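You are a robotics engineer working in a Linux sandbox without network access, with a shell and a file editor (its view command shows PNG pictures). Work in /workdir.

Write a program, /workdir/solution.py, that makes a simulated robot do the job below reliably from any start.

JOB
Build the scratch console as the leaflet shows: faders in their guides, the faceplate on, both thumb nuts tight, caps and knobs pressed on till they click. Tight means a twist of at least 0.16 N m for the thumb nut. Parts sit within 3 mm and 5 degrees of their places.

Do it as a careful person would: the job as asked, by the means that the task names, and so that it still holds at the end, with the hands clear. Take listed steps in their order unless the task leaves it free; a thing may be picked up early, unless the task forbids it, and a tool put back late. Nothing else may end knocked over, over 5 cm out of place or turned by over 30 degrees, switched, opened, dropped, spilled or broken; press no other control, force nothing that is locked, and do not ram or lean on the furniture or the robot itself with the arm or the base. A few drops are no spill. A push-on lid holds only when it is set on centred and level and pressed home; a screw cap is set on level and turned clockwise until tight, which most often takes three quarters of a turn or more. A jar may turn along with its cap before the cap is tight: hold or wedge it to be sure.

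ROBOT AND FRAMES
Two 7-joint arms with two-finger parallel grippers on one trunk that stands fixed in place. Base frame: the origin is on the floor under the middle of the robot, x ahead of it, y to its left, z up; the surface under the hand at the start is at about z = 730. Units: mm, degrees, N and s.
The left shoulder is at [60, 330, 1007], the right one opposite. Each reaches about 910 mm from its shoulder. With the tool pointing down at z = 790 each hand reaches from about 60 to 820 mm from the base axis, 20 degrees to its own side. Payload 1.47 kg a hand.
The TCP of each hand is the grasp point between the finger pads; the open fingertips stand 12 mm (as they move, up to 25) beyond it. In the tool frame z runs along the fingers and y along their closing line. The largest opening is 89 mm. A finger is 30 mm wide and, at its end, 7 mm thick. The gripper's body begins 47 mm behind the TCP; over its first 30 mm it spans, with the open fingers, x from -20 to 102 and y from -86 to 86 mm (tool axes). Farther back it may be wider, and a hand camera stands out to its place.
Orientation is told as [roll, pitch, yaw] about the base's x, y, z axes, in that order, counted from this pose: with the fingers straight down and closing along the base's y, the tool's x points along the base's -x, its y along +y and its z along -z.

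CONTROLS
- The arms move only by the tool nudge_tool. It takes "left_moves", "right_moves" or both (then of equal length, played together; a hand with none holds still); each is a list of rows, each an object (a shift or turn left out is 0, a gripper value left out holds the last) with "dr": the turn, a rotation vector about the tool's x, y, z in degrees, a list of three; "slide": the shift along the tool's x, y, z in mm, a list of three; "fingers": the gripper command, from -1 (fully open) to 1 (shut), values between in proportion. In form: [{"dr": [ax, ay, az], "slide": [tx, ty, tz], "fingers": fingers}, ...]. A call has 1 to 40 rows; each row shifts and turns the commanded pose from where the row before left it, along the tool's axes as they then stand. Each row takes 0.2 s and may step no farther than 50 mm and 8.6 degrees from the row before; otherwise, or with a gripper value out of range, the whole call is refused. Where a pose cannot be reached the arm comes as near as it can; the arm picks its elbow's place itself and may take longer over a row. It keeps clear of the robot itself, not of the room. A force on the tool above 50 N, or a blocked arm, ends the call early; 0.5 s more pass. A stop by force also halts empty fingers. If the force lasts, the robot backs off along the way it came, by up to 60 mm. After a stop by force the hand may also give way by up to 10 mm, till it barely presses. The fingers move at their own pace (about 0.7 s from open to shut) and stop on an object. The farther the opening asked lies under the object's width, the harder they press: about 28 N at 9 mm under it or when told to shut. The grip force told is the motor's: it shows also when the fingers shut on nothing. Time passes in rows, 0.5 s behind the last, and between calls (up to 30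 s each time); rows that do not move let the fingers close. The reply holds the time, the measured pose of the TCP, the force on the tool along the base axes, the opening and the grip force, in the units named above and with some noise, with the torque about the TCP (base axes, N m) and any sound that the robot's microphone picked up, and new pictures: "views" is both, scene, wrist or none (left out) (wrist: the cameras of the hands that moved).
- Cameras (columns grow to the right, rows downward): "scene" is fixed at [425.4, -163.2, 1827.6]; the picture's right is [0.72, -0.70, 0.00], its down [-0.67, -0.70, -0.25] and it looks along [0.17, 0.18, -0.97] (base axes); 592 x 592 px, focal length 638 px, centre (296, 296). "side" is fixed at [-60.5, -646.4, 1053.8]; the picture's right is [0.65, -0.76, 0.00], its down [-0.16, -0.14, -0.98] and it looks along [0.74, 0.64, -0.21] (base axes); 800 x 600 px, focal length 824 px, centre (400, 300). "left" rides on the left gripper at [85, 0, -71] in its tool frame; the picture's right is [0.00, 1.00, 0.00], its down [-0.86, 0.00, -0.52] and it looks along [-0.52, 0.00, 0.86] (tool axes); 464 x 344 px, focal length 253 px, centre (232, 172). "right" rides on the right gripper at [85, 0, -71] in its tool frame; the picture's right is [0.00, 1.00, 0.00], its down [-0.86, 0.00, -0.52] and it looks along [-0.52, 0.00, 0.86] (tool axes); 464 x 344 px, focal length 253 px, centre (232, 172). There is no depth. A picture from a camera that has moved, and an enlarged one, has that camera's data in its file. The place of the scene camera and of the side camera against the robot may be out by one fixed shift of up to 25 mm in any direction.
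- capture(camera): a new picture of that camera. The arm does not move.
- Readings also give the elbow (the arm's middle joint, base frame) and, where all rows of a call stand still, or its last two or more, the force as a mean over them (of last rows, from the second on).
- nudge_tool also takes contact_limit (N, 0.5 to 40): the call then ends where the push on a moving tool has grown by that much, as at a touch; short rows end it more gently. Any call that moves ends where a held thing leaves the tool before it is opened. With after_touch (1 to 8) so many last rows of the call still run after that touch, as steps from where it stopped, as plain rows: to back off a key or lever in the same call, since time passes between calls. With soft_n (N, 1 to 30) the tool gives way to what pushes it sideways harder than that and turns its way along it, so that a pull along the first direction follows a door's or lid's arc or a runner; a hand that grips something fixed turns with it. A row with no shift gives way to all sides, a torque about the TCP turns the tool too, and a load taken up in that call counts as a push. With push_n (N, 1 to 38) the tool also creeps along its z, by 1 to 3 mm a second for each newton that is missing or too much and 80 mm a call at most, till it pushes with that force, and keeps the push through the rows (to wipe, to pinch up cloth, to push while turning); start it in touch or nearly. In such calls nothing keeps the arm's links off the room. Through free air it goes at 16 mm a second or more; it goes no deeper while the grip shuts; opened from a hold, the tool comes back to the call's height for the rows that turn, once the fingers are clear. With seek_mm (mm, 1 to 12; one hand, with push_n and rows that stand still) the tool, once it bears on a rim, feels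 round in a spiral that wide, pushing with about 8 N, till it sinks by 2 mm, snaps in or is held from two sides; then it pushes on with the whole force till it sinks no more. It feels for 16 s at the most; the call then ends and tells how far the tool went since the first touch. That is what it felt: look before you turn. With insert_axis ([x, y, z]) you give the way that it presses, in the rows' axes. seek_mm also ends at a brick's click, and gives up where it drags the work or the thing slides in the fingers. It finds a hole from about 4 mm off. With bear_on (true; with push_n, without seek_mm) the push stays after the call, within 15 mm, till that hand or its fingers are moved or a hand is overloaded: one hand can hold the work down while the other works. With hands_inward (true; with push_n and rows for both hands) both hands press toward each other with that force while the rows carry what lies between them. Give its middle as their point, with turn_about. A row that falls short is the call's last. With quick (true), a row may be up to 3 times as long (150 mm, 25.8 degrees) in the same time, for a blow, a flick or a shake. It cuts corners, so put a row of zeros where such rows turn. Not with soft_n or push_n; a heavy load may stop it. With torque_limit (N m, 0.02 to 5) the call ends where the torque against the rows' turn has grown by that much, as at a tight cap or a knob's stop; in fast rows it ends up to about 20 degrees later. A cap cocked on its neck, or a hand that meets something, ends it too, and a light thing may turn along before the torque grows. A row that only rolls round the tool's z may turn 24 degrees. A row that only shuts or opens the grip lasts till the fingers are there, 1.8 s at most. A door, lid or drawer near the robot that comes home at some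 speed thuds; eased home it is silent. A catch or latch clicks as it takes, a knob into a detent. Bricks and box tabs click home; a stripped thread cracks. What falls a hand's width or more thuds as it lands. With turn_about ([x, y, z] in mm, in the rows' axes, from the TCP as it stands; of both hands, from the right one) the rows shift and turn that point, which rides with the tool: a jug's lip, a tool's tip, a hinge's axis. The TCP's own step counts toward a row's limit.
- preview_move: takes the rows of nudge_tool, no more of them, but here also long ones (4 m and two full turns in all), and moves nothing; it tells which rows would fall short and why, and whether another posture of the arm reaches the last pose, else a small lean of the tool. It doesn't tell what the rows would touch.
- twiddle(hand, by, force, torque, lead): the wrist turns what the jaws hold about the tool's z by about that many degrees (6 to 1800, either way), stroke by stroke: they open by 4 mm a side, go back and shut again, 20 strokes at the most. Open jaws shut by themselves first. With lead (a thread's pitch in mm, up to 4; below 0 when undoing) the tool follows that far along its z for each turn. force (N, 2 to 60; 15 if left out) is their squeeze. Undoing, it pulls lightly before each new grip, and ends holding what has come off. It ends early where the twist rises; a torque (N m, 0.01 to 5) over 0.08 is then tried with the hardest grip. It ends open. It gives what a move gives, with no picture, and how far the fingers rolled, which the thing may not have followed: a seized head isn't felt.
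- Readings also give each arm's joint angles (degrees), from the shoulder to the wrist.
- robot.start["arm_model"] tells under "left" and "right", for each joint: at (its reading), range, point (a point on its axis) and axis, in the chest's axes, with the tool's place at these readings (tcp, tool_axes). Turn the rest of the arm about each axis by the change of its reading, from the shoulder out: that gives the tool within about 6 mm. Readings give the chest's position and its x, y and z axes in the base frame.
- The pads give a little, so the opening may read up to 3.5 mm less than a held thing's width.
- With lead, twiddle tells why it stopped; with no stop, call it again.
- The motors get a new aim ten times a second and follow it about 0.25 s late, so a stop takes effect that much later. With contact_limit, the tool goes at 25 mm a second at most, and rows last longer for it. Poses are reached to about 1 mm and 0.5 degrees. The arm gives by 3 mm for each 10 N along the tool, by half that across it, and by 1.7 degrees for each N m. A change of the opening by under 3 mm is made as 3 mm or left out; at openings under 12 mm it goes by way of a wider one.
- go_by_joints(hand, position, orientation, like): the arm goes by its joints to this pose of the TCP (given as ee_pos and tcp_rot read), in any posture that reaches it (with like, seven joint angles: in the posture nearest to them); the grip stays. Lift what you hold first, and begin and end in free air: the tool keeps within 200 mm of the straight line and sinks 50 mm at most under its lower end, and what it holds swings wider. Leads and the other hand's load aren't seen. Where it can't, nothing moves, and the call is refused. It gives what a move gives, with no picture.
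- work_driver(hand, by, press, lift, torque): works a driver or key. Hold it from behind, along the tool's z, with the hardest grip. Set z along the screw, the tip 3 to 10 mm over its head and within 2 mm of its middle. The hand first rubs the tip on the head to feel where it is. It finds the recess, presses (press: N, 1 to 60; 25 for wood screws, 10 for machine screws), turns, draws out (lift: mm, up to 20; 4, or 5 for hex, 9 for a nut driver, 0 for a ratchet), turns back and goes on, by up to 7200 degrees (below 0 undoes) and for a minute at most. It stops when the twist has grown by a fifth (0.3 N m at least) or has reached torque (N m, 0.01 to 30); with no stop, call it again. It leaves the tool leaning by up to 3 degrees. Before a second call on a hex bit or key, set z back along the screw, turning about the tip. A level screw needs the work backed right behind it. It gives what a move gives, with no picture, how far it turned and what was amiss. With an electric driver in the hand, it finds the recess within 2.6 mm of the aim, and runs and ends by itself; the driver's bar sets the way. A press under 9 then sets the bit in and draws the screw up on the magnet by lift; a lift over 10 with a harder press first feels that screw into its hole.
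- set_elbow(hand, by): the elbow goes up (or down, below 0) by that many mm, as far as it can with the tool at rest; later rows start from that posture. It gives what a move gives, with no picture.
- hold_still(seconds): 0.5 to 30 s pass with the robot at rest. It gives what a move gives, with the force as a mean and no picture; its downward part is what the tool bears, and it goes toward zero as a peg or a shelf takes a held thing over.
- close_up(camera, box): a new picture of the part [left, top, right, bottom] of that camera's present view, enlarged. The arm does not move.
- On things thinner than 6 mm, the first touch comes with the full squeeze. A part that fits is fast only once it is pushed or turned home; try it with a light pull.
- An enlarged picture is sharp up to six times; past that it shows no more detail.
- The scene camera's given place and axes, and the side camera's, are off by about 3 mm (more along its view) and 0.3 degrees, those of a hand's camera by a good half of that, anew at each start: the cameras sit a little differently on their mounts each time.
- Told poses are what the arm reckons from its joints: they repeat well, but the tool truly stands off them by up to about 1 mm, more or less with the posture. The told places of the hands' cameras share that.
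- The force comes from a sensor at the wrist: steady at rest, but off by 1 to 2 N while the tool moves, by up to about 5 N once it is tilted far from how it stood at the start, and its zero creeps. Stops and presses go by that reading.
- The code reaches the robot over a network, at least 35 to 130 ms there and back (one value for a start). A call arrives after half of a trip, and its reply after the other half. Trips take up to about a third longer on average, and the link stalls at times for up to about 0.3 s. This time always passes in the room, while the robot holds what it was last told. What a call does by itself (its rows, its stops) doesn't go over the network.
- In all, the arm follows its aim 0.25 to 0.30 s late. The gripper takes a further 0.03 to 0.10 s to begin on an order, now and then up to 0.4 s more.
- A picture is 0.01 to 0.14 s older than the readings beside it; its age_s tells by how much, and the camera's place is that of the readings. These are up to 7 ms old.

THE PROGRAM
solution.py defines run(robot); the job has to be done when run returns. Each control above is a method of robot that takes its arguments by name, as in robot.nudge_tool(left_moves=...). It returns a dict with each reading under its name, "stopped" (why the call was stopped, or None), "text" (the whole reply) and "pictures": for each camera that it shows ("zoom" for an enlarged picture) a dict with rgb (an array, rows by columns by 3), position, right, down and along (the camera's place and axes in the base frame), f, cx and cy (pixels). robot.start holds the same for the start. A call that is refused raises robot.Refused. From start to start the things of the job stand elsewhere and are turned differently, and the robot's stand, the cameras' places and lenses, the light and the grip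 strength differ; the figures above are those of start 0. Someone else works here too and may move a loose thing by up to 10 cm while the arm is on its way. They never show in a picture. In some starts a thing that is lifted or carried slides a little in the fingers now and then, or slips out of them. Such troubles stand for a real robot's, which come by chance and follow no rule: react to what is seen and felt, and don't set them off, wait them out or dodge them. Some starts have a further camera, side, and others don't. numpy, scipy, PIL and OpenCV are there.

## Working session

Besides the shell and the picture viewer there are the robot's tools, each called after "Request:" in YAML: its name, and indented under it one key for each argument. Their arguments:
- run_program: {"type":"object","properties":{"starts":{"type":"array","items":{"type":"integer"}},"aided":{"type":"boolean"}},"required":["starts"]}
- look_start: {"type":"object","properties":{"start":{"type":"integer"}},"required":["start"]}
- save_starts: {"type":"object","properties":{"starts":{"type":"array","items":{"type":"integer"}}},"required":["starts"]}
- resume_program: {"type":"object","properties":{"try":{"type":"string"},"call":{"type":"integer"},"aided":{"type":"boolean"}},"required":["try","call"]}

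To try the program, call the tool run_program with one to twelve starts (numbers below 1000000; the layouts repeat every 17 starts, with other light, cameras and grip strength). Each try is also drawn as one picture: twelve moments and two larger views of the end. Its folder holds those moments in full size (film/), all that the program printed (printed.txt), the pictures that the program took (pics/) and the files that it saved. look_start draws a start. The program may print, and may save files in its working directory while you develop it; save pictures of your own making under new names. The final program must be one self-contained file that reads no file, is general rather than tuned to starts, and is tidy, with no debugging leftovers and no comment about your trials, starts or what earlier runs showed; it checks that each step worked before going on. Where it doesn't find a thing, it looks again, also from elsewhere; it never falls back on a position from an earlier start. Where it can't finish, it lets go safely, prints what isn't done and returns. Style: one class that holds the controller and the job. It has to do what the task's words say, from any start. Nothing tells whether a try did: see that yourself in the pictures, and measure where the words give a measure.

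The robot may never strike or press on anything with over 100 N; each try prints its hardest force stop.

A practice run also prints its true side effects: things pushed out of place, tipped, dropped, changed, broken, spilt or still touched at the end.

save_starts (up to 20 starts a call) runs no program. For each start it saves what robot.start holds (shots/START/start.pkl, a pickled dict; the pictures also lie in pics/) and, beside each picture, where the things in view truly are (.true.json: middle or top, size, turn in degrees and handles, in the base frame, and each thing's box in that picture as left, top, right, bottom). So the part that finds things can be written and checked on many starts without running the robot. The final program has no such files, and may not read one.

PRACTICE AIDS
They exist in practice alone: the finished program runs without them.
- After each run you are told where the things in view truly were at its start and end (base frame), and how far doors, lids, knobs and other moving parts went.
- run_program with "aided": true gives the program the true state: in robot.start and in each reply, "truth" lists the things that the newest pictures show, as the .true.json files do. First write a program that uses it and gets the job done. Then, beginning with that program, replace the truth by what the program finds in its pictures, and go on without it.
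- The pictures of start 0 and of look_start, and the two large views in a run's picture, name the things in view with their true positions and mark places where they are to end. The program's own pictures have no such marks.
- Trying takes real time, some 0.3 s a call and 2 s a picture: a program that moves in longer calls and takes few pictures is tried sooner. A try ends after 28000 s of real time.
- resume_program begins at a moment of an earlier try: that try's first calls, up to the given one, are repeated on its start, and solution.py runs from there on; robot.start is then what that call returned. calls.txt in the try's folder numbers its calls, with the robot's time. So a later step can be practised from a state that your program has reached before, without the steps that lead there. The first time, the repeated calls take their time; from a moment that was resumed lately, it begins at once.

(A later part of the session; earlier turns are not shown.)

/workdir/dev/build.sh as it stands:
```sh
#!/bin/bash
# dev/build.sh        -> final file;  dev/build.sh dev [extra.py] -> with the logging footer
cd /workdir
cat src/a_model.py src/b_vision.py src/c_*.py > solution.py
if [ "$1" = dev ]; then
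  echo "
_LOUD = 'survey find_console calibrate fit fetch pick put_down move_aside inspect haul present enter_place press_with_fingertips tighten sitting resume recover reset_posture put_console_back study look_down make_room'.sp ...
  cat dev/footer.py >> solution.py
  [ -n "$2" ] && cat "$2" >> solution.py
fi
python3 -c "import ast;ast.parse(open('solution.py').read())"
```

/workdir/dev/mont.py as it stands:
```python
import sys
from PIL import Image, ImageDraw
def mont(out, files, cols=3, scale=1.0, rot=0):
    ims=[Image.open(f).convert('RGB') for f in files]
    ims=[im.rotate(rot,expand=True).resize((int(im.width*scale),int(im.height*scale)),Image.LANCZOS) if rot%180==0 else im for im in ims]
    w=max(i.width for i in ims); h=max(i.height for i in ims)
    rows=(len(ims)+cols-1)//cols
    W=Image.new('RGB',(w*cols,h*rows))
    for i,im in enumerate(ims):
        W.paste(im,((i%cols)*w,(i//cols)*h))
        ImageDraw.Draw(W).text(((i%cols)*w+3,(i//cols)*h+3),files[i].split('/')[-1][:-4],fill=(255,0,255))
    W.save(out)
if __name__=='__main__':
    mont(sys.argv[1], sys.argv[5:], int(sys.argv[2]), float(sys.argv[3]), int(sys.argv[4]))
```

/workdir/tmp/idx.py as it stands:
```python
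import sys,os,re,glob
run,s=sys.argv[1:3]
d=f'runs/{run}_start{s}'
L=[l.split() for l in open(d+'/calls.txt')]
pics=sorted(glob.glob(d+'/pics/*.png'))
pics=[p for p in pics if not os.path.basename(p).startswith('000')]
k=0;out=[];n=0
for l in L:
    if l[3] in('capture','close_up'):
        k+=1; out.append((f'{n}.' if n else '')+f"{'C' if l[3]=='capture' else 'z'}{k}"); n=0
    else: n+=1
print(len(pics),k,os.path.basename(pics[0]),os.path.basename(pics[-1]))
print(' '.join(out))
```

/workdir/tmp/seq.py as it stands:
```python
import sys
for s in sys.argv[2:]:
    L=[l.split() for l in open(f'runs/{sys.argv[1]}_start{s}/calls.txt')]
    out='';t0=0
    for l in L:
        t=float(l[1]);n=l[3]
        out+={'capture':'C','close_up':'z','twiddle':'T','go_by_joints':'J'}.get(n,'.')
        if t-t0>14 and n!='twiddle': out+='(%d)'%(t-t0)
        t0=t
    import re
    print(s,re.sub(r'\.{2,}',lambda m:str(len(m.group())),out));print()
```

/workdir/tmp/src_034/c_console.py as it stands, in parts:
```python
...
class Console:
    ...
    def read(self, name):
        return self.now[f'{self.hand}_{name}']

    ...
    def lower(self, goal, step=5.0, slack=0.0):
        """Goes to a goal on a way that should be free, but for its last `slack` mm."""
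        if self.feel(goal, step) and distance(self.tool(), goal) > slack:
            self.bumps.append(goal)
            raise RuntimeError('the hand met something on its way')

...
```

```bash
cd /workdir; cp solution.py tmp/sol_036.py; python3 tmp/seq.py 036 1007 2519 8342 15263 47108 90211 123456 250774 398021 512930 777001 934567 | grep .; python3 tmp/idx.py 036 90211; cat dev/footer.py dev/resume.py
```

```text
1007 JJ2C3C2Czzzzz.Cz.Cz.Czz2z.z.z.z.C.C.C.Cz.C.C.C.C.C.C.C.C.C.C.Cz2Cz5z6C28C2Czz5Cz8z2Cz5Cz4(17)11z2Czz5Cz4(17)11z3z.z.z.z2Cz5z8z3Cz5Cz3TTT2z2Cz5Cz3TTT2z.Cz2Cz5z6Cz5z6J.Cz5Cz13z.Cz2Cz5z6Cz7z.z.z2Cz.Cz2Cz5z6Cz5z6Cz5Cz13z.Cz2Cz5z6Cz5z6Cz5Cz11z2J.Cz5Cz13z2Cz5Cz14z2Cz5Cz14z3C27C.
2519 JJ2C3C2Czz.Czz.Czz.Czz2z.z.z.z.Cz.C.C.Czz2Cz5z6C16C2C2Cz2Cz5Cz8z2Cz5Cz9z2Cz5z6Cz5Cz9z3z.z.z.z2Cz5z8z3Cz5Cz3TTT2z2Cz5Cz3TTT2z.Cz2Cz5z5Cz2Cz5z6Cz5z6Cz8z.z2Cz2Cz5z6Cz5Cz12z2Cz5Cz12z.J.Cz2Cz5z6Cz5z6Cz5Cz12z2Cz5Cz14z2Cz5z6Cz5Cz13z2Cz5z6Cz5Cz13z2C16C.
8342 JJ2C3C2Czzzzz.C.Cz.Czzz2z.z.z.z.Cz.C.C.Cz2Cz5z6C11C2Cz5Cz4(17)12z2Cz5Cz8z2Cz5Cz9z3z.z.z.z2Cz5z8z3Cz5Cz3TTT2z2Cz5Cz3TTT2z.Cz2Cz5z5Cz2Cz5z6Cz5z6Cz5Cz14z2Cz5Cz12z.Cz2Cz5z6Cz5z6Cz5Cz12z2Cz5Cz15z2Cz5Cz13z2Cz5Cz13z2C11C.
15263 JJ2C3C2Czzzzz.Czzzzz.C.Czzz2z.z.z.z.C.C.C.Cz2C22C2Cz5Cz8z2Czz5Cz4(17)11z2Czz5Cz8z3z.z.z.z2Cz8z.z2J.C2Cz5z8z3Czz5Cz3TTT2z2Cz5z6Czz5Cz3TTT2z.Cz2Cz5z6Cz5z6Cz5Cz13z.Cz2Cz5z6J.Cz5z6Cz6Cz2Cz5Cz4(18)11z.Cz2Cz5z6Cz5z6Cz5Cz12z2Cz5Cz14z2Cz5z6J.Cz5Cz14z2Cz5Cz13z2C22C.
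47108 JJ2C3Cz2Czzz.Cz.C.Czzzz2z.z.z.z.C.C.C.Czz2Cz8Cz8C28C.Czz2Cz5Cz8z7z6J.Cz5Cz8z2Cz5Cz8z3z.z.z.z2Cz5z7z3Cz8z.z2J.Cz.C.Cz.Cz2Cz5z6J.Cz5Cz3TTT2z2Cz7Cz2Cz5z6Cz5Cz3TTT2z.Cz2Cz5z6Cz5Cz13z.Cz2Cz5z6Cz5z4Cz.Cz2Cz5z6Cz5z6Cz5Cz12z.Cz2Cz5z6Cz5z6Cz5Cz11z2Cz5Cz14z2Cz5Cz14z.Cz2Cz5z6Cz5z6Cz5Cz14z3C28C.
90211 JJ2C3C2Cz.Cz.Czzz.Czzz2z.z.z.z.C.Cz.C.Czzz2Cz5Cz8z2Cz5Cz8z2Cz5Cz9z3z.z.z.z2Cz5z11z3Cz5Cz3TTT2z2C2Cz.Cz2Cz5Cz3TTT2z.Cz2Cz5z6Cz5z6Cz5Cz12z.Cz2Cz5z6Cz5z6Cz5Cz12z.Cz2Cz5z6Cz5Cz11z2Cz5Cz15z2Cz5Cz14z2Cz5z6Cz5Cz13z.
123456 JJ2C3C2Czz.Czz.Czz.Czzzz2z.z.z.z.C.C.C.Czz2Cz5Cz9z2Cz5Cz9z2Czz5Cz4(17)11z3z.z.z.z2Cz5z8z3Cz5z6Cz5Cz3TTT2z2Cz5Cz3TTT2z.Cz2Cz5z6Cz5Cz12z.Cz2Cz5z6Cz5z6Cz5Cz12z.Cz2Cz5z6Cz5z6Cz5Cz11z2Cz5Cz13z2Cz5Cz13z2Czz5Cz13z.
250774 JJ2C3Cz2Czzzzzz.Czzzz.C.C2z.z.z.z2Cz5z6C33C2Cz5Cz8z2Cz5z6Cz5Cz8z2C2Cz2Cz5z6Czz5Cz8z3z.z.z.z2Cz5z4(18)8z3Cz5Cz3TTT2z2Cz5Cz3TTT2z.Cz2Cz5z5Cz2Cz5z6Cz5z6Cz5Cz13z2Cz5Cz12z2Cz5z6Cz5Cz12z2Cz5Cz14z2Cz5z6Cz5Cz13z2Cz5z6Cz5Cz12z3C33C.
398021 JJ2C3C2Czzzzz.Czzzz.C.Czz2z.z.z.z.Cz2Cz5z6C28C2Cz5Cz8z2Cz5Cz8z2Cz5z6Cz5Cz9z3z.z.z.z2Cz5z9z3Cz5Cz3TTT2z2Cz5z6Cz5Cz3TTT2z.Cz2Cz5z6Cz5z6Cz8z.z2C.C.C.C.C.Cz.Cz2Cz5z6Cz5Cz14z.Cz2Cz5z6Cz5z6Cz5Cz12z.Cz2Cz7Cz.Cz.Cz2Cz5z6Cz8J.z.z2C.C.C.C.C.C.C.C.C.Cz.C.Cz2J.Cz5Cz12z2Cz5Cz14z2Cz5Cz14z2Cz5Cz13z3C27C.
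512930 JJ2C3C2Czz.C.Cz.Czzzzz2z.z.z.z.C.C.C.Cz.C.Cz.C.C.Cz2J.C12C2Czz5Cz11z2Cz5Cz9z2Czz2Cz5Cz9z3z.z.z.z2Cz5z4(17)11z3Cz5Cz3TTT2z2Cz5Cz3TTT2z.Cz2Cz5z5Cz2Cz5z6Cz5z6Cz5Cz14z2Cz5z6Cz5Cz12z.Cz2J.Cz5z6Cz5z6Cz5Cz12z2Cz5Cz14z2Cz5z6Cz5Cz13z2Cz5Cz13z2C12C.
777001 JJ2C3C2Czzzz.Cz.C.Czzz2z.z.z.z.C.C.C.Cz.C.C.C.Czz2C15C2J.Cz5z6Czz5Cz9z2Cz5Cz9z2Cz2Czz5Cz8z3z.z.z.z2Cz5z8z3Cz5Cz3TTT2z2Cz5Cz3TTT2z.Cz2Cz5z6Cz5z6Cz5Cz14z.Cz3Cz5z6Cz5Cz12z.Cz2Cz5z6Cz5Cz12z2Cz5z6Cz5Cz14z2Cz5Cz13z2Cz5Cz13z2C15C.
934567 JJ2C3C2Cz.Cz.Czz.Czzz2z.z.z.z.Cz.C.C.Czzz2Cz5Cz8z2Cz5Cz10z2J.Czz5Cz8z3z.z.J.z.z2Cz5z4(18)11z3Czz5Cz3TTT2z2Cz5Cz3TTT2z.Cz2Cz5z6Cz5z6Cz5Cz12z.Cz2Cz5z6Cz5z6Cz5Cz12z.Cz2Cz5z6Cz5Cz11z2Czz2Cz5Cz14z2Cz5Cz14z2Cz5z6Cz5Cz13z.
118 118 007_right.png 478_zoom.png
4.C1 3.C2 2.C3 z4 1.C5 z6 1.C7 z8 z9 z10 1.C11 z12 z13 z14 2.z15 1.z16 1.z17 1.z18 1.C19 1.C20 z21 1.C22 1.C23 z24 z25 z26 2.C27 z28 5.C29 z30 8.z31 2.C32 z33 5.C34 z35 8.z36 2.C37 z38 5.C39 z40 9.z41 3.z42 1.z43 1.z44 1.z45 2.C46 z47 5.z48 11.z49 3.C50 z51 5.C52 z53 8.z54 2.C55 2.C56 z57 1.C58 z59 2.C60 z61 5.C62 z63 8.z64 1.C65 z66 2.C67 z68 5.z69 6.C70 z71 5.z72 6.C73 z74 5.C75 z76 12.z77 1.C78 z79 2.C80 z81 5.z82 6.C83 z84 5.z85 6.C86 z87 5.C88 z89 12.z90 1.C91 z92 2.C93 z94 5.z95 6.C96 z97 5.C98 z99 11.z100 2.C101 z102 5.C103 z104 15.z105 2.C106 z107 5.C108 z109 14.z110 2.C111 z112 5.z113 6.C114 z115 5.C116 z117 13.z118


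# ======================= DEV FOOTER (never in the final file) =======================
import time as _t, pickle as _p, traceback as _tb, os as _os
from PIL import Image as _I
np.set_printoptions(suppress=True, precision=1, linewidth=200)
_LOG = open('log.txt', 'w'); _D = [0]; _C = [None]; _N = [0]
def _log(*a): print('  ' * _D[0] + ' '.join(str(x) for x in a), file=_LOG, flush=True)
def _s(x):
    if isinstance(x, np.ndarray) and x.shape == (4, 4):
        up = np.degrees(np.arccos(min(1, abs(x[2, 2]))))
        return '<%.1f %.1f %.1f x%.0f%s>' % (*x[:3, 3], bearing(x[:3, 0] if up < 70 else x[:3, 2]), ' t%.0f' % up if up > 1.5 else '')
    if isinstance(x, SimpleNamespace):
        d = vars(x)
        if 'rgb' in d: return 'view%d' % d.get('n', -1)
        if 'up' in d: return 'grasp(%s w%.0f o%.0f)' % (_s(x.tool), x.width, d.get('opening', 0))
        if 'place' in d: return x.kind
        if 'T' in d: return '%s%s%s' % (d.get('kind', ''), _s(x.T), ' %.2f/%.0f' % (x.share, x.merit) if 'share' in d else '')
        return 'ns'
    if isinstance(x, (tuple, list)): return '(' + ','.join(_s(y) for y in x[:4]) + ')'
    if isinstance(x, np.ndarray) and x.ndim == 2: return 'array'
    if isinstance(x, float): return '%.2f' % x
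    return str(x)
def _state(c):
    return '@%s F%s o%.1f t%.0f' % (_s(c.tool()), np.array(c.read('ft_force')), c.read('opening'), c.now['clock'])
def _wrap(name, quiet=False):
    f = getattr(Console, name)
    def g(self, *a, **k):
        if not quiet: _log(name, *[_s(x) for x in a], k or '')
        _D[0] += 1; t0 = _t.process_time()
        try:
            r = f(self, *a, **k)
        except Exception as e:
            _D[0] -= 1
            if not getattr(e, 'seen', 0):
                e.seen = 1; _log('!!', name, repr(e), _state(self), self.read('joint angles'))
                print('!! t%.0f %s: %s' % (self.now['clock'], name, str(e)[:90]))
                if not isinstance(e, RuntimeError): _log(_tb.format_exc())
            raise
        _D[0] -= 1; dt = _t.process_time() - t0
        if quiet == 'state': _log(name, *[_s(x) for x in a], '->', _s(r), _state(self))
        elif quiet == 'joints': _log(name, *[_s(x) for x in a], _state(self), np.round(self.read('joint angles')).astype(int))
        elif quiet or r is not None: _log(name, '->', _s(r), 'cpu%.1f' % dt if dt > 1 else '')
        return r
    setattr(Console, name, g)
for _n in _LOUD:
    if hasattr(Console, _n): _wrap(_n)
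for _n in ('feel', 'grip'): _wrap(_n, 'state')
for _n in ('travel', 'swing'): _wrap(_n, 'joints')
for _n in ('fitting_grasp', 'moving_plan', 'placing', 'fit_console', 'check_hold', 'height', 'find'): _wrap(_n, True)
_forget = Console.forget
def _forgetd(self, part):
    import sys
    if sys._getframe(1).f_code.co_name not in ('pick', 'resume'): _log('FORGET', _s(part), 'by', sys._getframe(1).f_code.co_name, 'view', len(_V) - 1)
    return _forget(self, part)
Console.forget = _forgetd
_enter = Console.enter
def _enterd(self, part):
    old = list(self.parts); _enter(self, part)
    gone = [_s(p) for p in old if not any(p is q for q in self.parts)]
    if gone: _log('REPLACED', gone, 'by', _s(part))
Console.enter = _enterd
_P = [0]; _press = Console.press
def _pressd(self, *a):
    _P[0] = 1
    try: return _press(self, *a)
    finally: _P[0] = 0
Console.press = _pressd
_give = Console.give_way
def _gived(self, *a):
    _P[0] = 1; _log('give_way', _state(self))
    try: return _give(self, *a)
    finally: _P[0] = 0; _log('gave', _state(self))
Console.give_way = _gived
_drag = Console.drag
def _dragd(self, *a):
    _P[0] = 1
    try: return _drag(self, *a)
    finally: _P[0] = 0
Console.drag = _dragd
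_cmd = Console.command
def _command(self, control, **a):
    _C[0] = self; r = _cmd(self, control, **a); _N[0] += 1
    known = ('clock', 'left_', 'right_', 'chest', 'truth', 'stops so far', 'left joints', 'right joints')
    ex = [l[:110] for l in r['text'].split('\n') if l.strip() and not l.startswith(known) and 'as was asked' not in l]
    if control not in ('capture', 'close_up') and (ex or 'seek_mm' in a or _P[0]): _log('>> call', _N[0], ex, _state(self))
    self.truth = r.get('truth') or getattr(self, 'truth', None)
    return r
Console.command = _command
_V = []; _LAST = [None]
_view = Console.view
def _viewd(self, *a, **k):
    v = _view(self, *a, **k); v.n = len(_V); v.fits = []; v.meta = dict(hand=self.hand, wood=self.wood.get(self.hand), console=self.console, done=len(self.done), truth=getattr(self, 'truth', None), tool=self.tool(), opening=self.read('opening'), parts=[(p.kind, p.T.copy()) for p in self.parts], room=self.room, table=self.table); _LAST[0] = v
    _V.append({**{k: x for k, x in vars(v).items() if k not in ('soft', 'screened', 'wood')}, 'rgb': cv2.imencode('.png', v.rgb.astype(np.uint8))[1]}); return v
Console.view = _viewd
_hold = Console.check_hold
def _holdd(self):
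    _Q[0] += 1
    try: r = _hold(self)
    finally: _Q[0] -= 1
    support([_LAST[0]], SHAPES[self.held.kind], self.tool() @ self.held.hold); return r
Console.check_hold = _holdd
_refine, _support, _recognise = refine, support, recognise
_Q = [0]
def support(views, pieces, T):
    r = _support(views, pieces, T)
    if not _Q[0]:
        _log('support', _s(views), _s(T), '%.2f %.0f' % r)
        for v in views: v.fits.append((T, list(pieces)))
    return r
def refine(*a, **k):
    r = _refine(*a, **k)
    if k.get('mount'): _log('seat', r[1][:3, 3], np.round(turn_vector(r[1]), 2).tolist())
    return r
_ft = fit_tilted
def fit_tilted(views, pieces, guesses):
    _Q[0] += 1
    try: r = _ft(views, pieces, guesses)
    finally: _Q[0] -= 1
    for f in sorted(r, key=lambda f: -f.merit)[:3][::-1]:
        _log('tilted', _s(views), _s(f))
        for v in views: v.fits.append((f.T, list(pieces)))
    return r
_locate = locate
def locate(*a, **k):
    _Q[0] += 1
    try: r = _locate(*a, **k)
    finally: _Q[0] -= 1
    if not _Q[0] and r: _log('locate', _s(a[0]), _s(r[0])); a[0].fits.append((r[0].T, list(a[1])))
    return r
def recognise(view, wood, kinds, centre, radius, *a, **k):
    _Q[0] += 1
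    try: r = _recognise(view, wood, kinds, centre, radius, *a, **k)
    finally: _Q[0] -= 1
    _log('recognise', _s(view), centre, '%.0f' % radius, '->', _s(r))
    if r: view.fits.append((r.T, SHAPES[r.kind]))
    return r
_run = run
def run(robot):
    t0 = _t.time()
    try: _run(robot)
    finally:
        _p.dump(_V, open('views.pkl', 'wb')); import resource
        print('calls %d views %d clock %.0f cpu %.0f real %.0f MB %.0f' % (_N[0], len(_V), _C[0].now['clock'], _t.process_time(), _t.time() - t0, resource.getrusage(resource.RUSAGE_SELF).ru_maxrss / 1024))

# ---- DEV ONLY: go on from a moment of an earlier try, with the first _DONE steps made
_DONE = 6
_MODEL = {'left': {'at': [51.39, -18.34, -13.71, 118.2, -4.32, 79.74, -140.7], 'range': [[-175.0, 175.0], [-116.0, 118.0], [-175.0, 175.0], [-3.0, 181.0], [-175.0, 175.0], [-95.0, 178.0], [-175.0, 175.0]], 'point': [[60.0, 330.0, 0.0], [60.0, 330.0, 0.0], [2.5, 402.1, 278.1], [42.4, 372.0, 294.2], [318.2, 155.1, 308.9], [318.2, 155.1, 308.9], [377.0, 107.2, 211.8]], 'axis': [[0.0, 0.0, -1.0], [0.7814, 0.624, 0.0], [0.1964, -0.2459, -0.9492], [0.6188, 0.782, -0.0746], [-0.7631, 0.621, 0.179], [0.6311, 0.7757, -0.0005], [0.001, -0.0002, 1.0]], 'slides': [False, False, False, False, False, False, False], 'tcp': [376.9, 107.2, 62.0], 'tool_axes': [[-1.0, -0.0029, 0.001], [-0.0029, 1.0, 0.0002], [-0.001, 0.0002, -1.0]]}, 'right': {'at': [75.98, -39.83, -42.87, 122.8, -25.86, 88.7, -138.85], 'range': [[-175.0, 175.0], [-116.0, 118.0], [-175.0, 175.0], [-3.0, 181.0], [-175.0, 175.0], [-95.0, 178.0], [-175.0, 175.0]], 'point': [[60.0, -330.0, 0.0], [60.0, -330.0, 0.0], [14.5, -512.1, 225.0], [56.3, -492.0, 249.7], [337.7, -291.5, 312.0], [337.7, -291.5, 312.0], [395.1, -241.5, 215.1]], 'axis': [[0.0, 0.0, 1.0], [-0.9702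, 0.2423, 0.0], [-0.1552, -0.6214, 0.768], [-0.5845, 0.6845, 0.4357], [0.7535, 0.6571, -0.0215], [-0.6572, 0.7537, -0.0003], [0.0012, 0.0006, -1.0]], 'slides': [False, False, False, False, False, False, False], 'tcp': [395.3, -241.4, 65.3], 'tool_axes': [[-1.0, 0.001, -0.0012], [0.001, 1.0, 0.0006], [0.0012, 0.0006, -1.0]]}}
_init, _ALL = Console.__init__, STEPS
def _resumed(self, robot):
    robot.start.setdefault('arm_model', _MODEL)
    robot.start['pictures'] = {h: robot.capture(camera=h)['pictures'][h] for h in ('left', 'right')}
    _init(self, robot); self.done = STEPS[:_DONE]
    for s in self.done: self.pieces += s.pieces
    self.rise(120)
Console.__init__ = _resumed
_fit = Console.fit
Console.fit = lambda self, step: None if any(step is s for s in self.done) else _fit(self, step)
```

```bash
cd /workdir && python3 - <<'EOF'
L=[l.split() for l in open('runs/036_start90211/calls.txt')]
k=0;t0=0
for l in L:
    if l[3] in('capture','close_up'): k+=1
    if 74<=k<=77 or 88<=k<=90: print(l[0],l[1],'%.1f'%(float(l[1])-t0),l[3],k if l[3] in('capture','close_up') else '',end=' | ')
    t0=float(l[1])
EOF
P(){ s=$1; shift; for k in "$@"; do ls runs/036_start$s/pics/*.png | grep -v "/000_" | sed -n ${k}p; done; }; python3 dev/mont.py tmp/m.png 3 1 0 $(P 90211 75 76 77 89 90 116)
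```

```text
226 699.2 0.1 close_up 74 | 227 702.5 3.3 nudge_tool  | 228 704.1 1.6 nudge_tool  | 229 705.5 1.4 nudge_tool  | 230 707.3 1.8 nudge_tool  | 231 712.4 5.1 nudge_tool  | 232 712.4 0.0 capture 75 | 233 712.6 0.2 close_up 76 | 234 714.6 2.0 nudge_tool  | 235 716.2 1.6 nudge_tool  | 236 719.3 3.1 nudge_tool  | 237 720.5 1.2 nudge_tool  | 238 721.7 1.2 nudge_tool  | 239 722.9 1.2 nudge_tool  | 240 724.2 1.3 nudge_tool  | 241 725.4 1.2 nudge_tool  | 242 726.6 1.2 nudge_tool  | 243 727.8 1.2 nudge_tool  | 244 729.0 1.2 nudge_tool  | 245 730.6 1.6 nudge_tool  | 246 730.6 0.0 close_up 77 | 247 734.1 3.5 nudge_tool  | 287 791.7 0.1 capture 88 | 288 791.9 0.2 close_up 89 | 289 794.0 2.1 nudge_tool  | 290 795.6 1.6 nudge_tool  | 291 798.7 3.1 nudge_tool  | 292 799.9 1.2 nudge_tool  | 293 801.1 1.2 nudge_tool  | 294 802.3 1.2 nudge_tool  | 295 803.5 1.2 nudge_tool  | 296 804.7 1.2 nudge_tool  | 297 805.9 1.2 nudge_tool  | 298 807.1 1.2 nudge_tool  | 299 808.3 1.2 nudge_tool  | 300 809.9 1.6 nudge_tool  | 301 809.9 0.0 close_up 90 | 302 813.8 3.9 nudge_tool  | 
```

View /workdir/tmp/m.png

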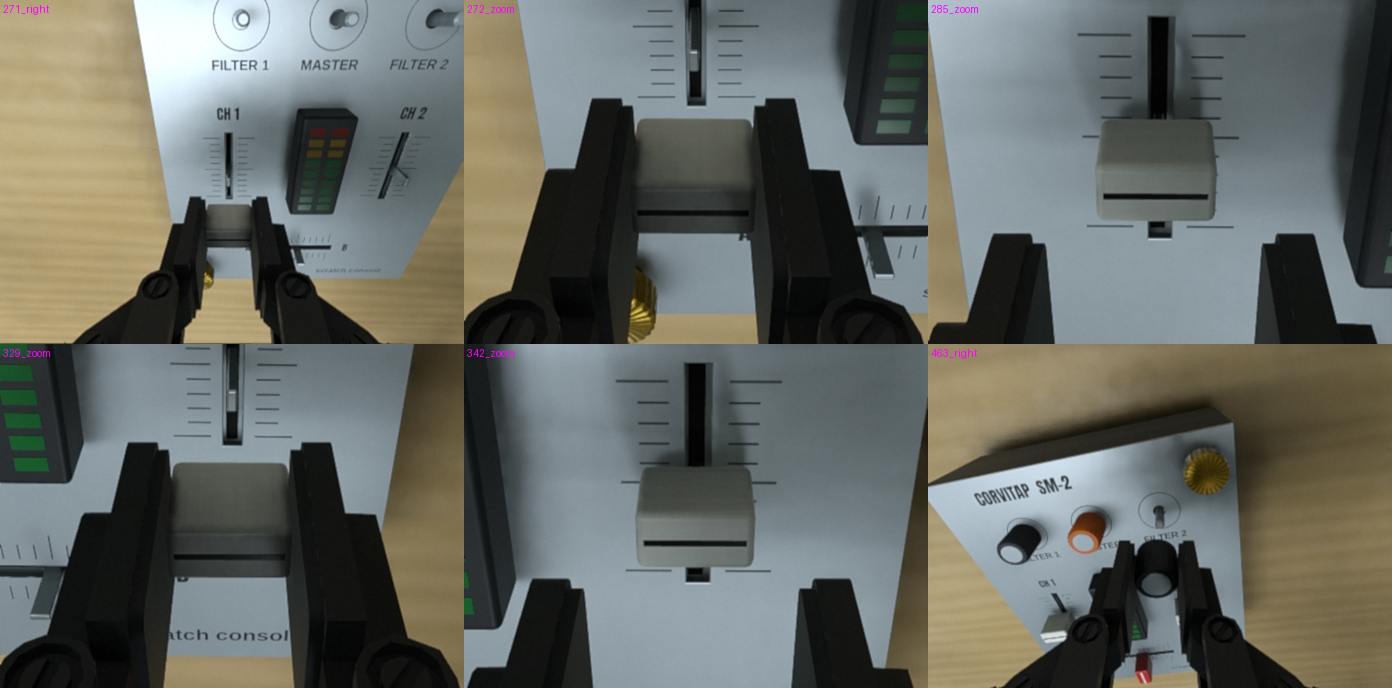

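```bash
cd /workdir && cat > solution.py <<'EOF'
import numpy as np
def show(tag, r):
    ex=[l[:120] for l in r['text'].split('\n') if 'heard' in l or 'stop' in l.lower() and 'so far' not in l]
    caps=[(t.get('middle'),t.get('turn')) for t in (r.get('truth') or []) if 'fader cap' in str(t) and t.get('middle',[0,0,0])[2]>790]
    print(tag, r.get('right_ee_pos'), r.get('right_ft_force'), r.get('right_opening'), ex, caps)
def run(robot):
    show('start', robot.start)
    show('look', robot.capture(camera='right'))
    for i in range(7):
        r=robot.nudge_tool(right_moves=[{'slide':[0,0,-1.5]},{},{}], views='wrist'); show('up%d'%i, r)
        if r['right_ft_force'][2] < -8: break
    r=robot.nudge_tool(right_moves=[{'slide':[0,0,2.5]},{},{}], views='wrist'); show('relax', r)
    r=robot.nudge_tool(right_moves=[{'fingers':0.2},{},{}], views='wrist'); show('open', r)
    r=robot.nudge_tool(right_moves=[{'slide':[0,0,-20]},{'slide':[0,0,-20]},{}], views='wrist'); show('risen', r)
EOF
```

```text
(no output)
```

Request:
resume_program:
  try: "036_start90211"
  call: 242
  aided: true

```text
start 90211: the program ran to its end; ended at 739 s after 11 calls; force stops 0; side effects: none; picture: runs/037_start90211/film.png
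truly, at the start (base frame, mm): channel fader middle [425.0, -326.0, 751.0], turned 134.0 degrees; channel fader middle [534.0, -412.0, 751.0], turned -46.0 degrees; crossfader middle [631.0, -349.0, 751.0], turned 44.0 degrees; faceplate middle [389.0, 192.0, 740.0], turned 84.0 degrees; channel fader cap middle [456.0, -479.0, 736.0], turned 55.0 degrees; channel fader cap middle [520.0, -272.0, 736.0], turned -55.0 degrees; crossfader cap middle [611.0, -520.0, 736.0], turned -168.0 degrees; thumb nut middle [398.0, -121.0, 739.0], turned -134.0 degrees; thumb nut middle [449.0, -251.0, 739.0], turned -24.0 degrees; filter knob middle [416.0, -29.0, 740.0], turned 37.0 degrees; master knob middle [617.0, -476.0, 740.0], turned -114.0 degrees; filter knob middle [782.0, -290.0, 740.0], turned -87.0 degrees; console chassis middle [580.0, -50.0, 773.0], turned -90.0 degrees
truly, at the end (base frame, mm): channel fader middle [571.0, 4.0, 794.0], turned 90.0 degrees; channel fader middle [572.0, -105.0, 794.0], turned -90.0 degrees; crossfader middle [496.0, -51.0, 794.0], turned -180.0 degrees; faceplate middle [580.0, -50.0, 806.0], turned -90.0 degrees; channel fader cap middle [571.0, 4.0, 813.0], turned 91.0 degrees; channel fader cap middle [520.0, -272.0, 736.0], turned -55.0 degrees; crossfader cap middle [611.0, -520.0, 736.0], turned -168.0 degrees; thumb nut middle [685.0, -130.0, 807.0], turned -175.0 degrees; thumb nut middle [475.0, 30.0, 807.0], turned -5.0 degrees; filter knob middle [416.0, -29.0, 740.0], turned 37.0 degrees; master knob middle [617.0, -476.0, 740.0], turned -114.0 degrees; filter knob middle [782.0, -290.0, 740.0], turned -87.0 degrees; console chassis middle [580.0, -50.0, 773.0], turned -90.0 degrees; console leaflet middle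 [888.0, 9.0, 863.0], turned -93.0 degrees
start [571.9, 5.7, 833.2] [-2.8, -1.8, 16.6] 22.0 [] []
look None None None [] []
up0 [572.0, 5.7, 833.3] [-0.4, -0.8, 13.5] 22.0 [] []
up1 [571.9, 5.7, 833.4] [0.3, -0.2, 11.8] 22.0 [] []
up2 [571.5, 5.5, 833.5] [1.0, 0.6, 9.0] 22.0 [] []
up3 [571.3, 5.3, 833.7] [0.8, 1.3, 7.4] 22.0 [] []
up4 [571.0, 4.9, 833.8] [0.9, 1.0, 4.9] 22.0 [] []
up5 [570.8, 4.7, 833.5] [1.7, 1.5, 3.5] 22.0 [] []
up6 [570.7, 4.3, 833.6] [2.3, 1.6, 2.1] 22.0 [] []
relax [570.8, 4.6, 833.5] [-0.1, 0.0, 5.2] 22.0 [] []
open [570.9, 4.6, 833.6] [-0.1, 0.1, 0.0] 35.2 ['heard: snap'] []
risen [568.5, 3.4, 870.0] [-0.5, 0.4, -0.2] 35.2 [] []
```

```bash
cd /workdir && cat > solution.py <<'EOF'
import numpy as np
def show(tag, r):
    ex=[l[:120] for l in r['text'].split('\n') if 'heard' in l or 'stop' in l.lower() and 'so far' not in l]
    caps=[{k:v for k,v in t.items() if k not in('box','size','handles','name')} for t in (r.get('truth') or []) if 'channel fader cap' in str(t)][:1]
    print(tag, r.get('right_ee_pos'), r.get('right_tcp_rot'), r.get('right_ft_force'), r.get('right_opening'), r.get('right_finger_force'), ex, caps)
def run(robot):
    show('start', robot.start)
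    r=robot.nudge_tool(right_moves=[{'slide':[0,0,-11]},{},{}], views='wrist'); show('relax', r)
    r=robot.nudge_tool(right_moves=[{'fingers':0.32},{}], views='wrist'); show('open', r)
    r=robot.nudge_tool(right_moves=[{'fingers':1},{}], views='wrist'); show('shut', r)
    for i in range(9):
        r=robot.nudge_tool(right_moves=[{'slide':[0,0,-1.5]},{},{}], views='wrist'); show('up%d'%i, r)
        if r['right_ft_force'][2] < -9: break
    r=robot.nudge_tool(right_moves=[{'fingers':0.2},{},{}], views='wrist'); show('open', r)
EOF
```

```text
(no output)
```

Request:
resume_program:
  try: "036_start90211"
  call: 242
  aided: true

```text
start 90211: the program ran to its end; ended at 742 s after 13 calls; force stops 0; side effects: none; picture: runs/038_start90211/film.png
truly, at the start (base frame, mm): channel fader middle [425.0, -326.0, 751.0], turned 134.0 degrees; channel fader middle [534.0, -412.0, 751.0], turned -46.0 degrees; crossfader middle [631.0, -349.0, 751.0], turned 44.0 degrees; faceplate middle [389.0, 192.0, 740.0], turned 84.0 degrees; channel fader cap middle [456.0, -479.0, 736.0], turned 55.0 degrees; channel fader cap middle [520.0, -272.0, 736.0], turned -55.0 degrees; crossfader cap middle [611.0, -520.0, 736.0], turned -168.0 degrees; thumb nut middle [398.0, -121.0, 739.0], turned -134.0 degrees; thumb nut middle [449.0, -251.0, 739.0], turned -24.0 degrees; filter knob middle [416.0, -29.0, 740.0], turned 37.0 degrees; master knob middle [617.0, -476.0, 740.0], turned -114.0 degrees; filter knob middle [782.0, -290.0, 740.0], turned -87.0 degrees; console chassis middle [580.0, -50.0, 773.0], turned -90.0 degrees
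truly, at the end (base frame, mm): channel fader middle [571.0, 4.0, 794.0], turned 90.0 degrees; channel fader middle [572.0, -105.0, 794.0], turned -90.0 degrees; crossfader middle [496.0, -51.0, 794.0], turned -180.0 degrees; faceplate middle [580.0, -50.0, 806.0], turned -90.0 degrees; channel fader cap middle [572.0, 4.0, 813.0], turned 92.0 degrees; channel fader cap middle [520.0, -272.0, 736.0], turned -55.0 degrees; crossfader cap middle [611.0, -520.0, 736.0], turned -168.0 degrees; thumb nut middle [685.0, -130.0, 807.0], turned -175.0 degrees; thumb nut middle [475.0, 30.0, 807.0], turned -5.0 degrees; filter knob middle [416.0, -29.0, 740.0], turned 37.0 degrees; master knob middle [617.0, -476.0, 740.0], turned -114.0 degrees; filter knob middle [782.0, -290.0, 740.0], turned -87.0 degrees; console chassis middle [580.0, -50.0, 773.0], turned -90.0 degrees; console leaflet middle [888.0, 9.0, 863.0], turned -93.0 degrees
start [571.9, 5.7, 833.2] [-0.1, 0.9, -179.1] [-2.8, -1.8, 16.6] 22.0 23.2 [] [{'centre': [572.0, 6.0, 812.0], 'yaw': 91.0, 'tilt': 1, 'foot_top_z': [803.0, 822.0]}]
relax [570.7, 4.2, 834.0] [0.0, 0.6, -179.2] [2.8, 1.5, 1.2] 22.0 23.3 [] [{'centre': [571.0, 4.0, 813.0], 'yaw': 91.0, 'tilt': 0, 'foot_top_z': [804.0, 823.0]}]
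open [568.7, 3.0, 832.4] [0.2, 0.4, -179.0] [0.1, 0.4, -0.1] 30.4 0.0 [] [{'centre': [571.0, 4.0, 813.0], 'yaw': 91.0, 'tilt': 0, 'foot_top_z': [803.0, 822.0]}]
shut [568.6, 3.2, 832.5] [0.2, 0.4, -179.0] [-0.1, 0.6, 0.1] 22.4 22.6 [] [{'centre': [571.0, 3.0, 813.0], 'yaw': 91.0, 'tilt': 2, 'foot_top_z': [803.0, 823.0]}]
up0 [568.9, 4.0, 834.6] [0.2, 0.4, -179.0] [0.0, 0.4, -0.3] 22.4 23.3 [] [{'centre': [572.0, 4.0, 815.0], 'yaw': 91.0, 'tilt': 2, 'foot_top_z': [805.0, 825.0]}]
up1 [569.0, 4.1, 835.7] [0.2, 0.5, -179.0] [0.0, 0.5, -0.2] 22.4 22.4 [] [{'centre': [572.0, 4.0, 816.0], 'yaw': 91.0, 'tilt': 2, 'foot_top_z': [806.0, 826.0]}]
up2 [568.8, 4.1, 837.4] [0.2, 0.4, -179.0] [0.0, 0.5, -0.1] 22.4 22.9 [] [{'centre': [571.0, 4.0, 818.0], 'yaw': 91.0, 'tilt': 2, 'foot_top_z': [808.0, 828.0]}]
up3 [569.0, 4.0, 838.6] [0.2, 0.5, -179.0] [0.1, 0.4, -0.3] 22.4 23.0 [] [{'centre': [571.0, 4.0, 819.0], 'yaw': 91.0, 'tilt': 2, 'foot_top_z': [809.0, 829.0]}]
up4 [569.3, 3.7, 840.5] [0.2, 0.4, -179.0] [-0.4, 0.3, -0.4] 22.4 22.9 [] [{'centre': [572.0, 4.0, 821.0], 'yaw': 91.0, 'tilt': 2, 'foot_top_z': [811.0, 831.0]}]
up5 [568.6, 4.1, 841.2] [0.2, 0.4, -179.0] [-0.2, 0.3, -0.4] 22.4 23.1 [] [{'centre': [571.0, 4.0, 822.0], 'yaw': 91.0, 'tilt': 2, 'foot_top_z': [812.0, 832.0]}]
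up6 [569.4, 3.5, 843.4] [0.2, 0.5, -179.0] [0.2, 0.5, -0.2] 22.4 22.6 [] [{'centre': [572.0, 3.0, 824.0], 'yaw': 91.0, 'tilt': 2, 'foot_top_z': [814.0, 834.0]}]
up7 [569.5, 3.6, 844.3] [0.2, 0.4, -179.0] [-0.2, 0.2, -0.4] 22.4 22.5 [] [{'centre': [572.0, 4.0, 825.0], 'yaw': 91.0, 'tilt': 2, 'foot_top_z': [815.0, 835.0]}]
up8 [569.3, 3.6, 846.4] [0.2, 0.4, -179.0] [-0.2, 0.3, -0.4] 22.4 22.6 [] [{'centre': [572.0, 3.0, 827.0], 'yaw': 91.0, 'tilt': 2, 'foot_top_z': [817.0, 837.0]}]
open [569.3, 3.5, 846.3] [0.2, 0.4, -179.0] [-0.2, 0.2, -0.2] 35.2 0.0 [] [{'centre': [572.0, 4.0, 813.0], 'yaw': 92.0, 'tilt': 0, 'foot_top_z': [803.0, 822.0]}]
```

```bash
cd /workdir && cat > solution.py <<'EOF'
import numpy as np
def show(tag, r):
    ex=[l[:120] for l in r['text'].split('\n') if 'heard' in l or 'stop' in l.lower() and 'so far' not in l]
    caps=[{k:v for k,v in t.items() if k not in('box','size','handles','name')} for t in (r.get('truth') or []) if 'channel fader cap' in str(t)][:1]
    print(tag, r.get('right_ee_pos'), r.get('right_ft_force'), r.get('right_opening'), r.get('right_finger_force'), ex, caps)
def run(robot):
    show('start', robot.start)
    r=robot.nudge_tool(right_moves=[{},{}], views='wrist'); show('wait', r)
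    r=robot.nudge_tool(right_moves=[{'fingers':1},{}], views='wrist'); show('shut', r)
    for i in range(9):
        r=robot.nudge_tool(right_moves=[{'slide':[0,0,-1.5]},{},{}], views='wrist'); show('up%d'%i, r)
        if r['right_ft_force'][2] < -11: break
    r=robot.nudge_tool(right_moves=[{'fingers':0.2},{},{}], views='wrist'); show('open', r)
EOF
```

```text
(no output)
```

Request:
resume_program:
  try: "036_start90211"
  call: 244
  aided: true

```text
start 90211: the program ran to its end; ended at 739 s after 7 calls; force stops 0; side effects: none; picture: runs/039_start90211/film.png
truly, at the start (base frame, mm): channel fader middle [425.0, -326.0, 751.0], turned 134.0 degrees; channel fader middle [534.0, -412.0, 751.0], turned -46.0 degrees; crossfader middle [631.0, -349.0, 751.0], turned 44.0 degrees; faceplate middle [389.0, 192.0, 740.0], turned 84.0 degrees; channel fader cap middle [456.0, -479.0, 736.0], turned 55.0 degrees; channel fader cap middle [520.0, -272.0, 736.0], turned -55.0 degrees; crossfader cap middle [611.0, -520.0, 736.0], turned -168.0 degrees; thumb nut middle [398.0, -121.0, 739.0], turned -134.0 degrees; thumb nut middle [449.0, -251.0, 739.0], turned -24.0 degrees; filter knob middle [416.0, -29.0, 740.0], turned 37.0 degrees; master knob middle [617.0, -476.0, 740.0], turned -114.0 degrees; filter knob middle [782.0, -290.0, 740.0], turned -87.0 degrees; console chassis middle [580.0, -50.0, 773.0], turned -90.0 degrees
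truly, at the end (base frame, mm): channel fader middle [572.0, 5.0, 794.0], turned 90.0 degrees; channel fader middle [572.0, -105.0, 794.0], turned -90.0 degrees; crossfader middle [496.0, -51.0, 794.0], turned -180.0 degrees; faceplate middle [580.0, -50.0, 806.0], turned -90.0 degrees; channel fader cap middle [572.0, 5.0, 813.0], turned 91.0 degrees; channel fader cap middle [520.0, -272.0, 736.0], turned -55.0 degrees; crossfader cap middle [611.0, -520.0, 736.0], turned -168.0 degrees; thumb nut middle [685.0, -130.0, 807.0], turned -175.0 degrees; thumb nut middle [475.0, 30.0, 807.0], turned -5.0 degrees; filter knob middle [416.0, -29.0, 740.0], turned 37.0 degrees; master knob middle [617.0, -476.0, 740.0], turned -114.0 degrees; filter knob middle [782.0, -290.0, 740.0], turned -87.0 degrees; console chassis middle [580.0, -50.0, 773.0], turned -90.0 degrees; console leaflet middle [888.0, 9.0, 863.0], turned -93.0 degrees
start [572.0, 5.6, 833.0] [-0.1, 0.1, -0.2] 30.4 0.1 ['heard: snap'] [{'centre': [572.0, 5.0, 813.0], 'yaw': 91.0, 'tilt': 0, 'foot_top_z': [803.0, 822.0]}]
wait [572.0, 5.6, 833.1] [0.1, 0.1, -0.3] 30.4 0.0 [] [{'centre': [572.0, 5.0, 813.0], 'yaw': 91.0, 'tilt': 0, 'foot_top_z': [803.0, 822.0]}]
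shut [572.0, 5.6, 833.1] [0.0, 0.4, -0.2] 22.0 22.2 [] [{'centre': [572.0, 5.0, 813.0], 'yaw': 91.0, 'tilt': 0, 'foot_top_z': [803.0, 822.0]}]
up0 [571.8, 5.6, 834.1] [0.2, 0.3, -1.3] 22.0 23.2 [] [{'centre': [572.0, 5.0, 814.0], 'yaw': 91.0, 'tilt': 0, 'foot_top_z': [804.0, 823.0]}]
up1 [571.7, 5.4, 834.1] [0.1, 0.7, -5.1] 22.0 23.1 [] [{'centre': [572.0, 5.0, 814.0], 'yaw': 91.0, 'tilt': 0, 'foot_top_z': [804.0, 823.0]}]
up2 [571.6, 5.4, 834.1] [0.6, 1.0, -8.1] 22.0 22.6 [] [{'centre': [572.0, 5.0, 814.0], 'yaw': 91.0, 'tilt': 0, 'foot_top_z': [804.0, 823.0]}]
up3 [571.6, 5.4, 834.2] [1.9, 2.3, -11.9] 22.0 22.8 [] [{'centre': [572.0, 5.0, 814.0], 'yaw': 91.0, 'tilt': 0, 'foot_top_z': [804.0, 823.0]}]
open [572.0, 5.7, 834.0] [-0.1, 0.1, -0.3] 35.2 0.0 [] [{'centre': [572.0, 5.0, 813.0], 'yaw': 91.0, 'tilt': 0, 'foot_top_z': [803.0, 822.0]}]
```

```bash
cd /workdir && dev/build.sh && cmp solution.py tmp/sol_036.py && cmp solution.py runs/036_start934567/solution.py && echo restored && python3 - <<'EOF'
src=open('tmp/chk.py').read()
head,tail=src.split('D={')[0],'CH='+src.split('\nCH=')[1]
D={1007:"667 -4 794 -91;669 106 794 89;593 53 794 179;677 51 806 -91;669 106 812 88;667 -4 812 -92;593 53 812 -2;573 133 807 0;779 -32 807 0;753 1 811 0;754 49 811 0;755 97 811 0",
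2519:"619 -59 794 -91;621 50 794 -91;544 -4 794 179;629 -5 806 -91;621 50 812 -91;619 -59 812 -91;544 -4 812 -1;732 -86 807 0;525 77 807 0;707 42 811 0;706 -6 811 0;706 -54 811 0",
8342:"572 -53 794 90;572 56 794 -90;497 1 794 0;581 2 806 -90;572 56 812 -90;572 -53 812 90;497 1 812 180;476 82 807 0;686 -79 807 0;659 -47 811 0;659 1 811 0;659 49 811 0",
15263:"670 57 794 89;669 -53 794 -91;594 2 794 180;677 1 806 -91;670 57 812 -90;669 -53 812 -90;594 2 812 0;573 83 807 0;782 -79 807 0;755 -47 811 0;755 1 811 0;756 49 811 0",
47108:"670 -3 794 -92;674 106 794 -92;597 54 794 178;680 51 806 -92;670 -3 812 89;674 106 812 88;597 54 812 -2;783 -33 807 0;579 134 807 0;760 96 811 0;759 48 811 0;757 0 811 0",
90211:"572 5 794 90;572 -105 794 -90;496 -50 794 -180;580 -50 806 -90;572 5 813 91;572 -105 812 -90;496 -50 812 0;685 -130 807 0;475 30 807 0;658 -2 811 0;658 -50 811 0;658 -98 811 0",
123456:"572 -105 794 -90;572 5 794 90;496 -50 794 0;580 -50 806 -90;572 5 812 -90;572 -105 812 90;496 -50 812 0;685 -130 807 0;475 30 807 0;658 -98 811 0;658 -50 811 0;658 -2 811 0",
250774:"670 46 794 -92;674 155 794 -92;596 103 794 178;680 101 806 -92;674 155 812 -92;670 46 812 -91;596 103 812 178;578 184 807 0;782 17 807 0;756 50 811 0;758 98 811 0;760 146 811 0",
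398021:"666 -7 794 88;671 102 794 -92;593 51 794 -2;678 48 806 -93;666 -7 812 88;671 102 812 88;593 51 812 -2;778 -37 807 0;576 132 807 0;757 92 811 0;755 44 811 0;753 -4 811 0",
512930:"622 6 794 88;618 -104 794 88;545 -47 794 178;628 -50 806 -92;618 -104 812 -92;622 6 812 -92;545 -47 812 -2;526 34 807 0;731 -132 807 0;705 -100 811 0;706 -52 811 0;708 -4 811 0",
777001:"572 104 794 -89;574 -6 794 91;498 48 794 1;582 50 806 -89;574 -6 812 -88;572 104 812 -88;498 48 812 2;688 -29 807 0;475 127 807 0;661 3 811 0;660 51 811 0;659 99 811 0",
934567:"572 6 794 90;572 -105 794 -90;496 -49 794 180;580 -50 806 -90;572 6 812 89;572 -105 812 -90;496 -49 812 -1;475 30 807 0;685 -130 807 0;658 -2 811 0;658 -50 811 0;658 -98 811 0"}
exec(head+tail)
EOF
python3 tmp/idx.py 036 47108; for s in 1007 2519 15263 398021; do echo == $s; python3 tmp/idx.py 036 $s | tail -1 | grep -oE "C[0-9]+ z[0-9]+ (7|8|6)\.(z[0-9]+ 1\.z[0-9]+|C[0-9]+ z[0-9]+ [12]\.C[0-9]+|C[0-9]+ 2\.C[0-9]+)( [0-9]*\.?[Cz][0-9]+){3}|C[0-9]+ z[0-9]+ 1[01]\.z[0-9]+ 1\.z[0-9]+ 2\.C[0-9]+"; done
```

```text
restored
1007 max xy err 2.0 max z err 0.0 max turn 1.0
2519 max xy err 1.3 max z err 0.0 max turn 0.0
8342 max xy err 1.4 max z err 0.0 max turn 0.0
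15263 max xy err 2.3 max z err 0.0 max turn 1.0
47108 max xy err 1.3 max z err 0.0 max turn 1.0
90211 max xy err 0.0 max z err 1.0 max turn 1.0
123456 max xy err 0.0 max z err 0.0 max turn 0.0
250774 max xy err 1.2 max z err 0.0 max turn 1.0
398021 max xy err 2.3 max z err 0.0 max turn 1.0
512930 max xy err 1.8 max z err 0.0 max turn 0.0
777001 max xy err 1.3 max z err 0.0 max turn 1.0
934567 max xy err 1.0 max z err 0.0 max turn 1.0
160 160 007_right.png 702_left.png
4.C1 3.C2 z3 2.C4 z5 z6 z7 1.C8 z9 1.C10 1.C11 z12 z13 z14 z15 2.z16 1.z17 1.z18 1.z19 1.C20 1.C21 1.C22 1.C23 z24 z25 2.C26 z27 8.C28 z29 8.C30 28.C31 1.C32 z33 z34 2.C35 z36 5.C37 z38 8.z39 7.z40 8.C41 z42 5.C43 z44 8.z45 2.C46 z47 5.C48 z49 8.z50 3.z51 1.z52 1.z53 1.z54 2.C55 z56 5.z57 7.z58 3.C59 z60 8.z61 1.z62 4.C63 z64 1.C65 1.C66 z67 1.C68 z69 2.C70 z71 5.z72 8.C73 z74 5.C75 z76 8.z77 2.C78 z79 7.C80 z81 2.C82 z83 5.z84 6.C85 z86 5.C87 z88 8.z89 1.C90 z91 2.C92 z93 5.z94 6.C95 z96 5.C97 z98 13.z99 1.C100 z101 2.C102 z103 5.z104 6.C105 z106 5.z107 4.C108 z109 1.C110 z111 2.C112 z113 5.z114 6.C115 z116 5.z117 6.C118 z119 5.C120 z121 12.z122 1.C123 z124 2.C125 z126 5.z127 6.C128 z129 5.z130 6.C131 z132 5.C133 z134 11.z135 2.C136 z137 5.C138 z139 14.z140 2.C141 z142 5.C143 z144 14.z145 1.C146 z147 2.C148 z149 5.z150 6.C151 z152 5.z153 6.C154 z155 5.C156 z157 14.z158 3.C159 28.C160
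== 1007
C95 z96 7.z97 1.z98 1.z99 2.C100 z101
== 2519
C83 z84 8.z85 1.z86 2.C87 z88 2.C89
== 15263
C52 z53 8.z54 1.z55 4.C56 2.C57 z58
C97 z98 6.C99 z100 2.C101 z102 5.C103 z104
== 398021
C76 z77 8.z78 1.z79 2.C80 1.C81 1.C82
C112 z113 7.C114 z115 1.C116 z117 1.C118 z119
C123 z124 10.z125 1.z126 2.C127
```

```bash
cd /workdir && P(){ s=$1; shift; for k in "$@"; do ls runs/036_start$s/pics/*.png | grep -v "/000_" | sed -n ${k}p; done; }; python3 dev/mont.py tmp/m.png 6 0.52 0 $(P 47108 26 28 30 31 32 34 59 63 68 78 80 82 105 107 108 109 146 147) $(P 1007 95 100 101) $(P 2519 83 87 88) $(P 15263 52 56 57 97 99 100) $(P 398021 76 80 112 114 123 127)
```

```text
(no output)
```

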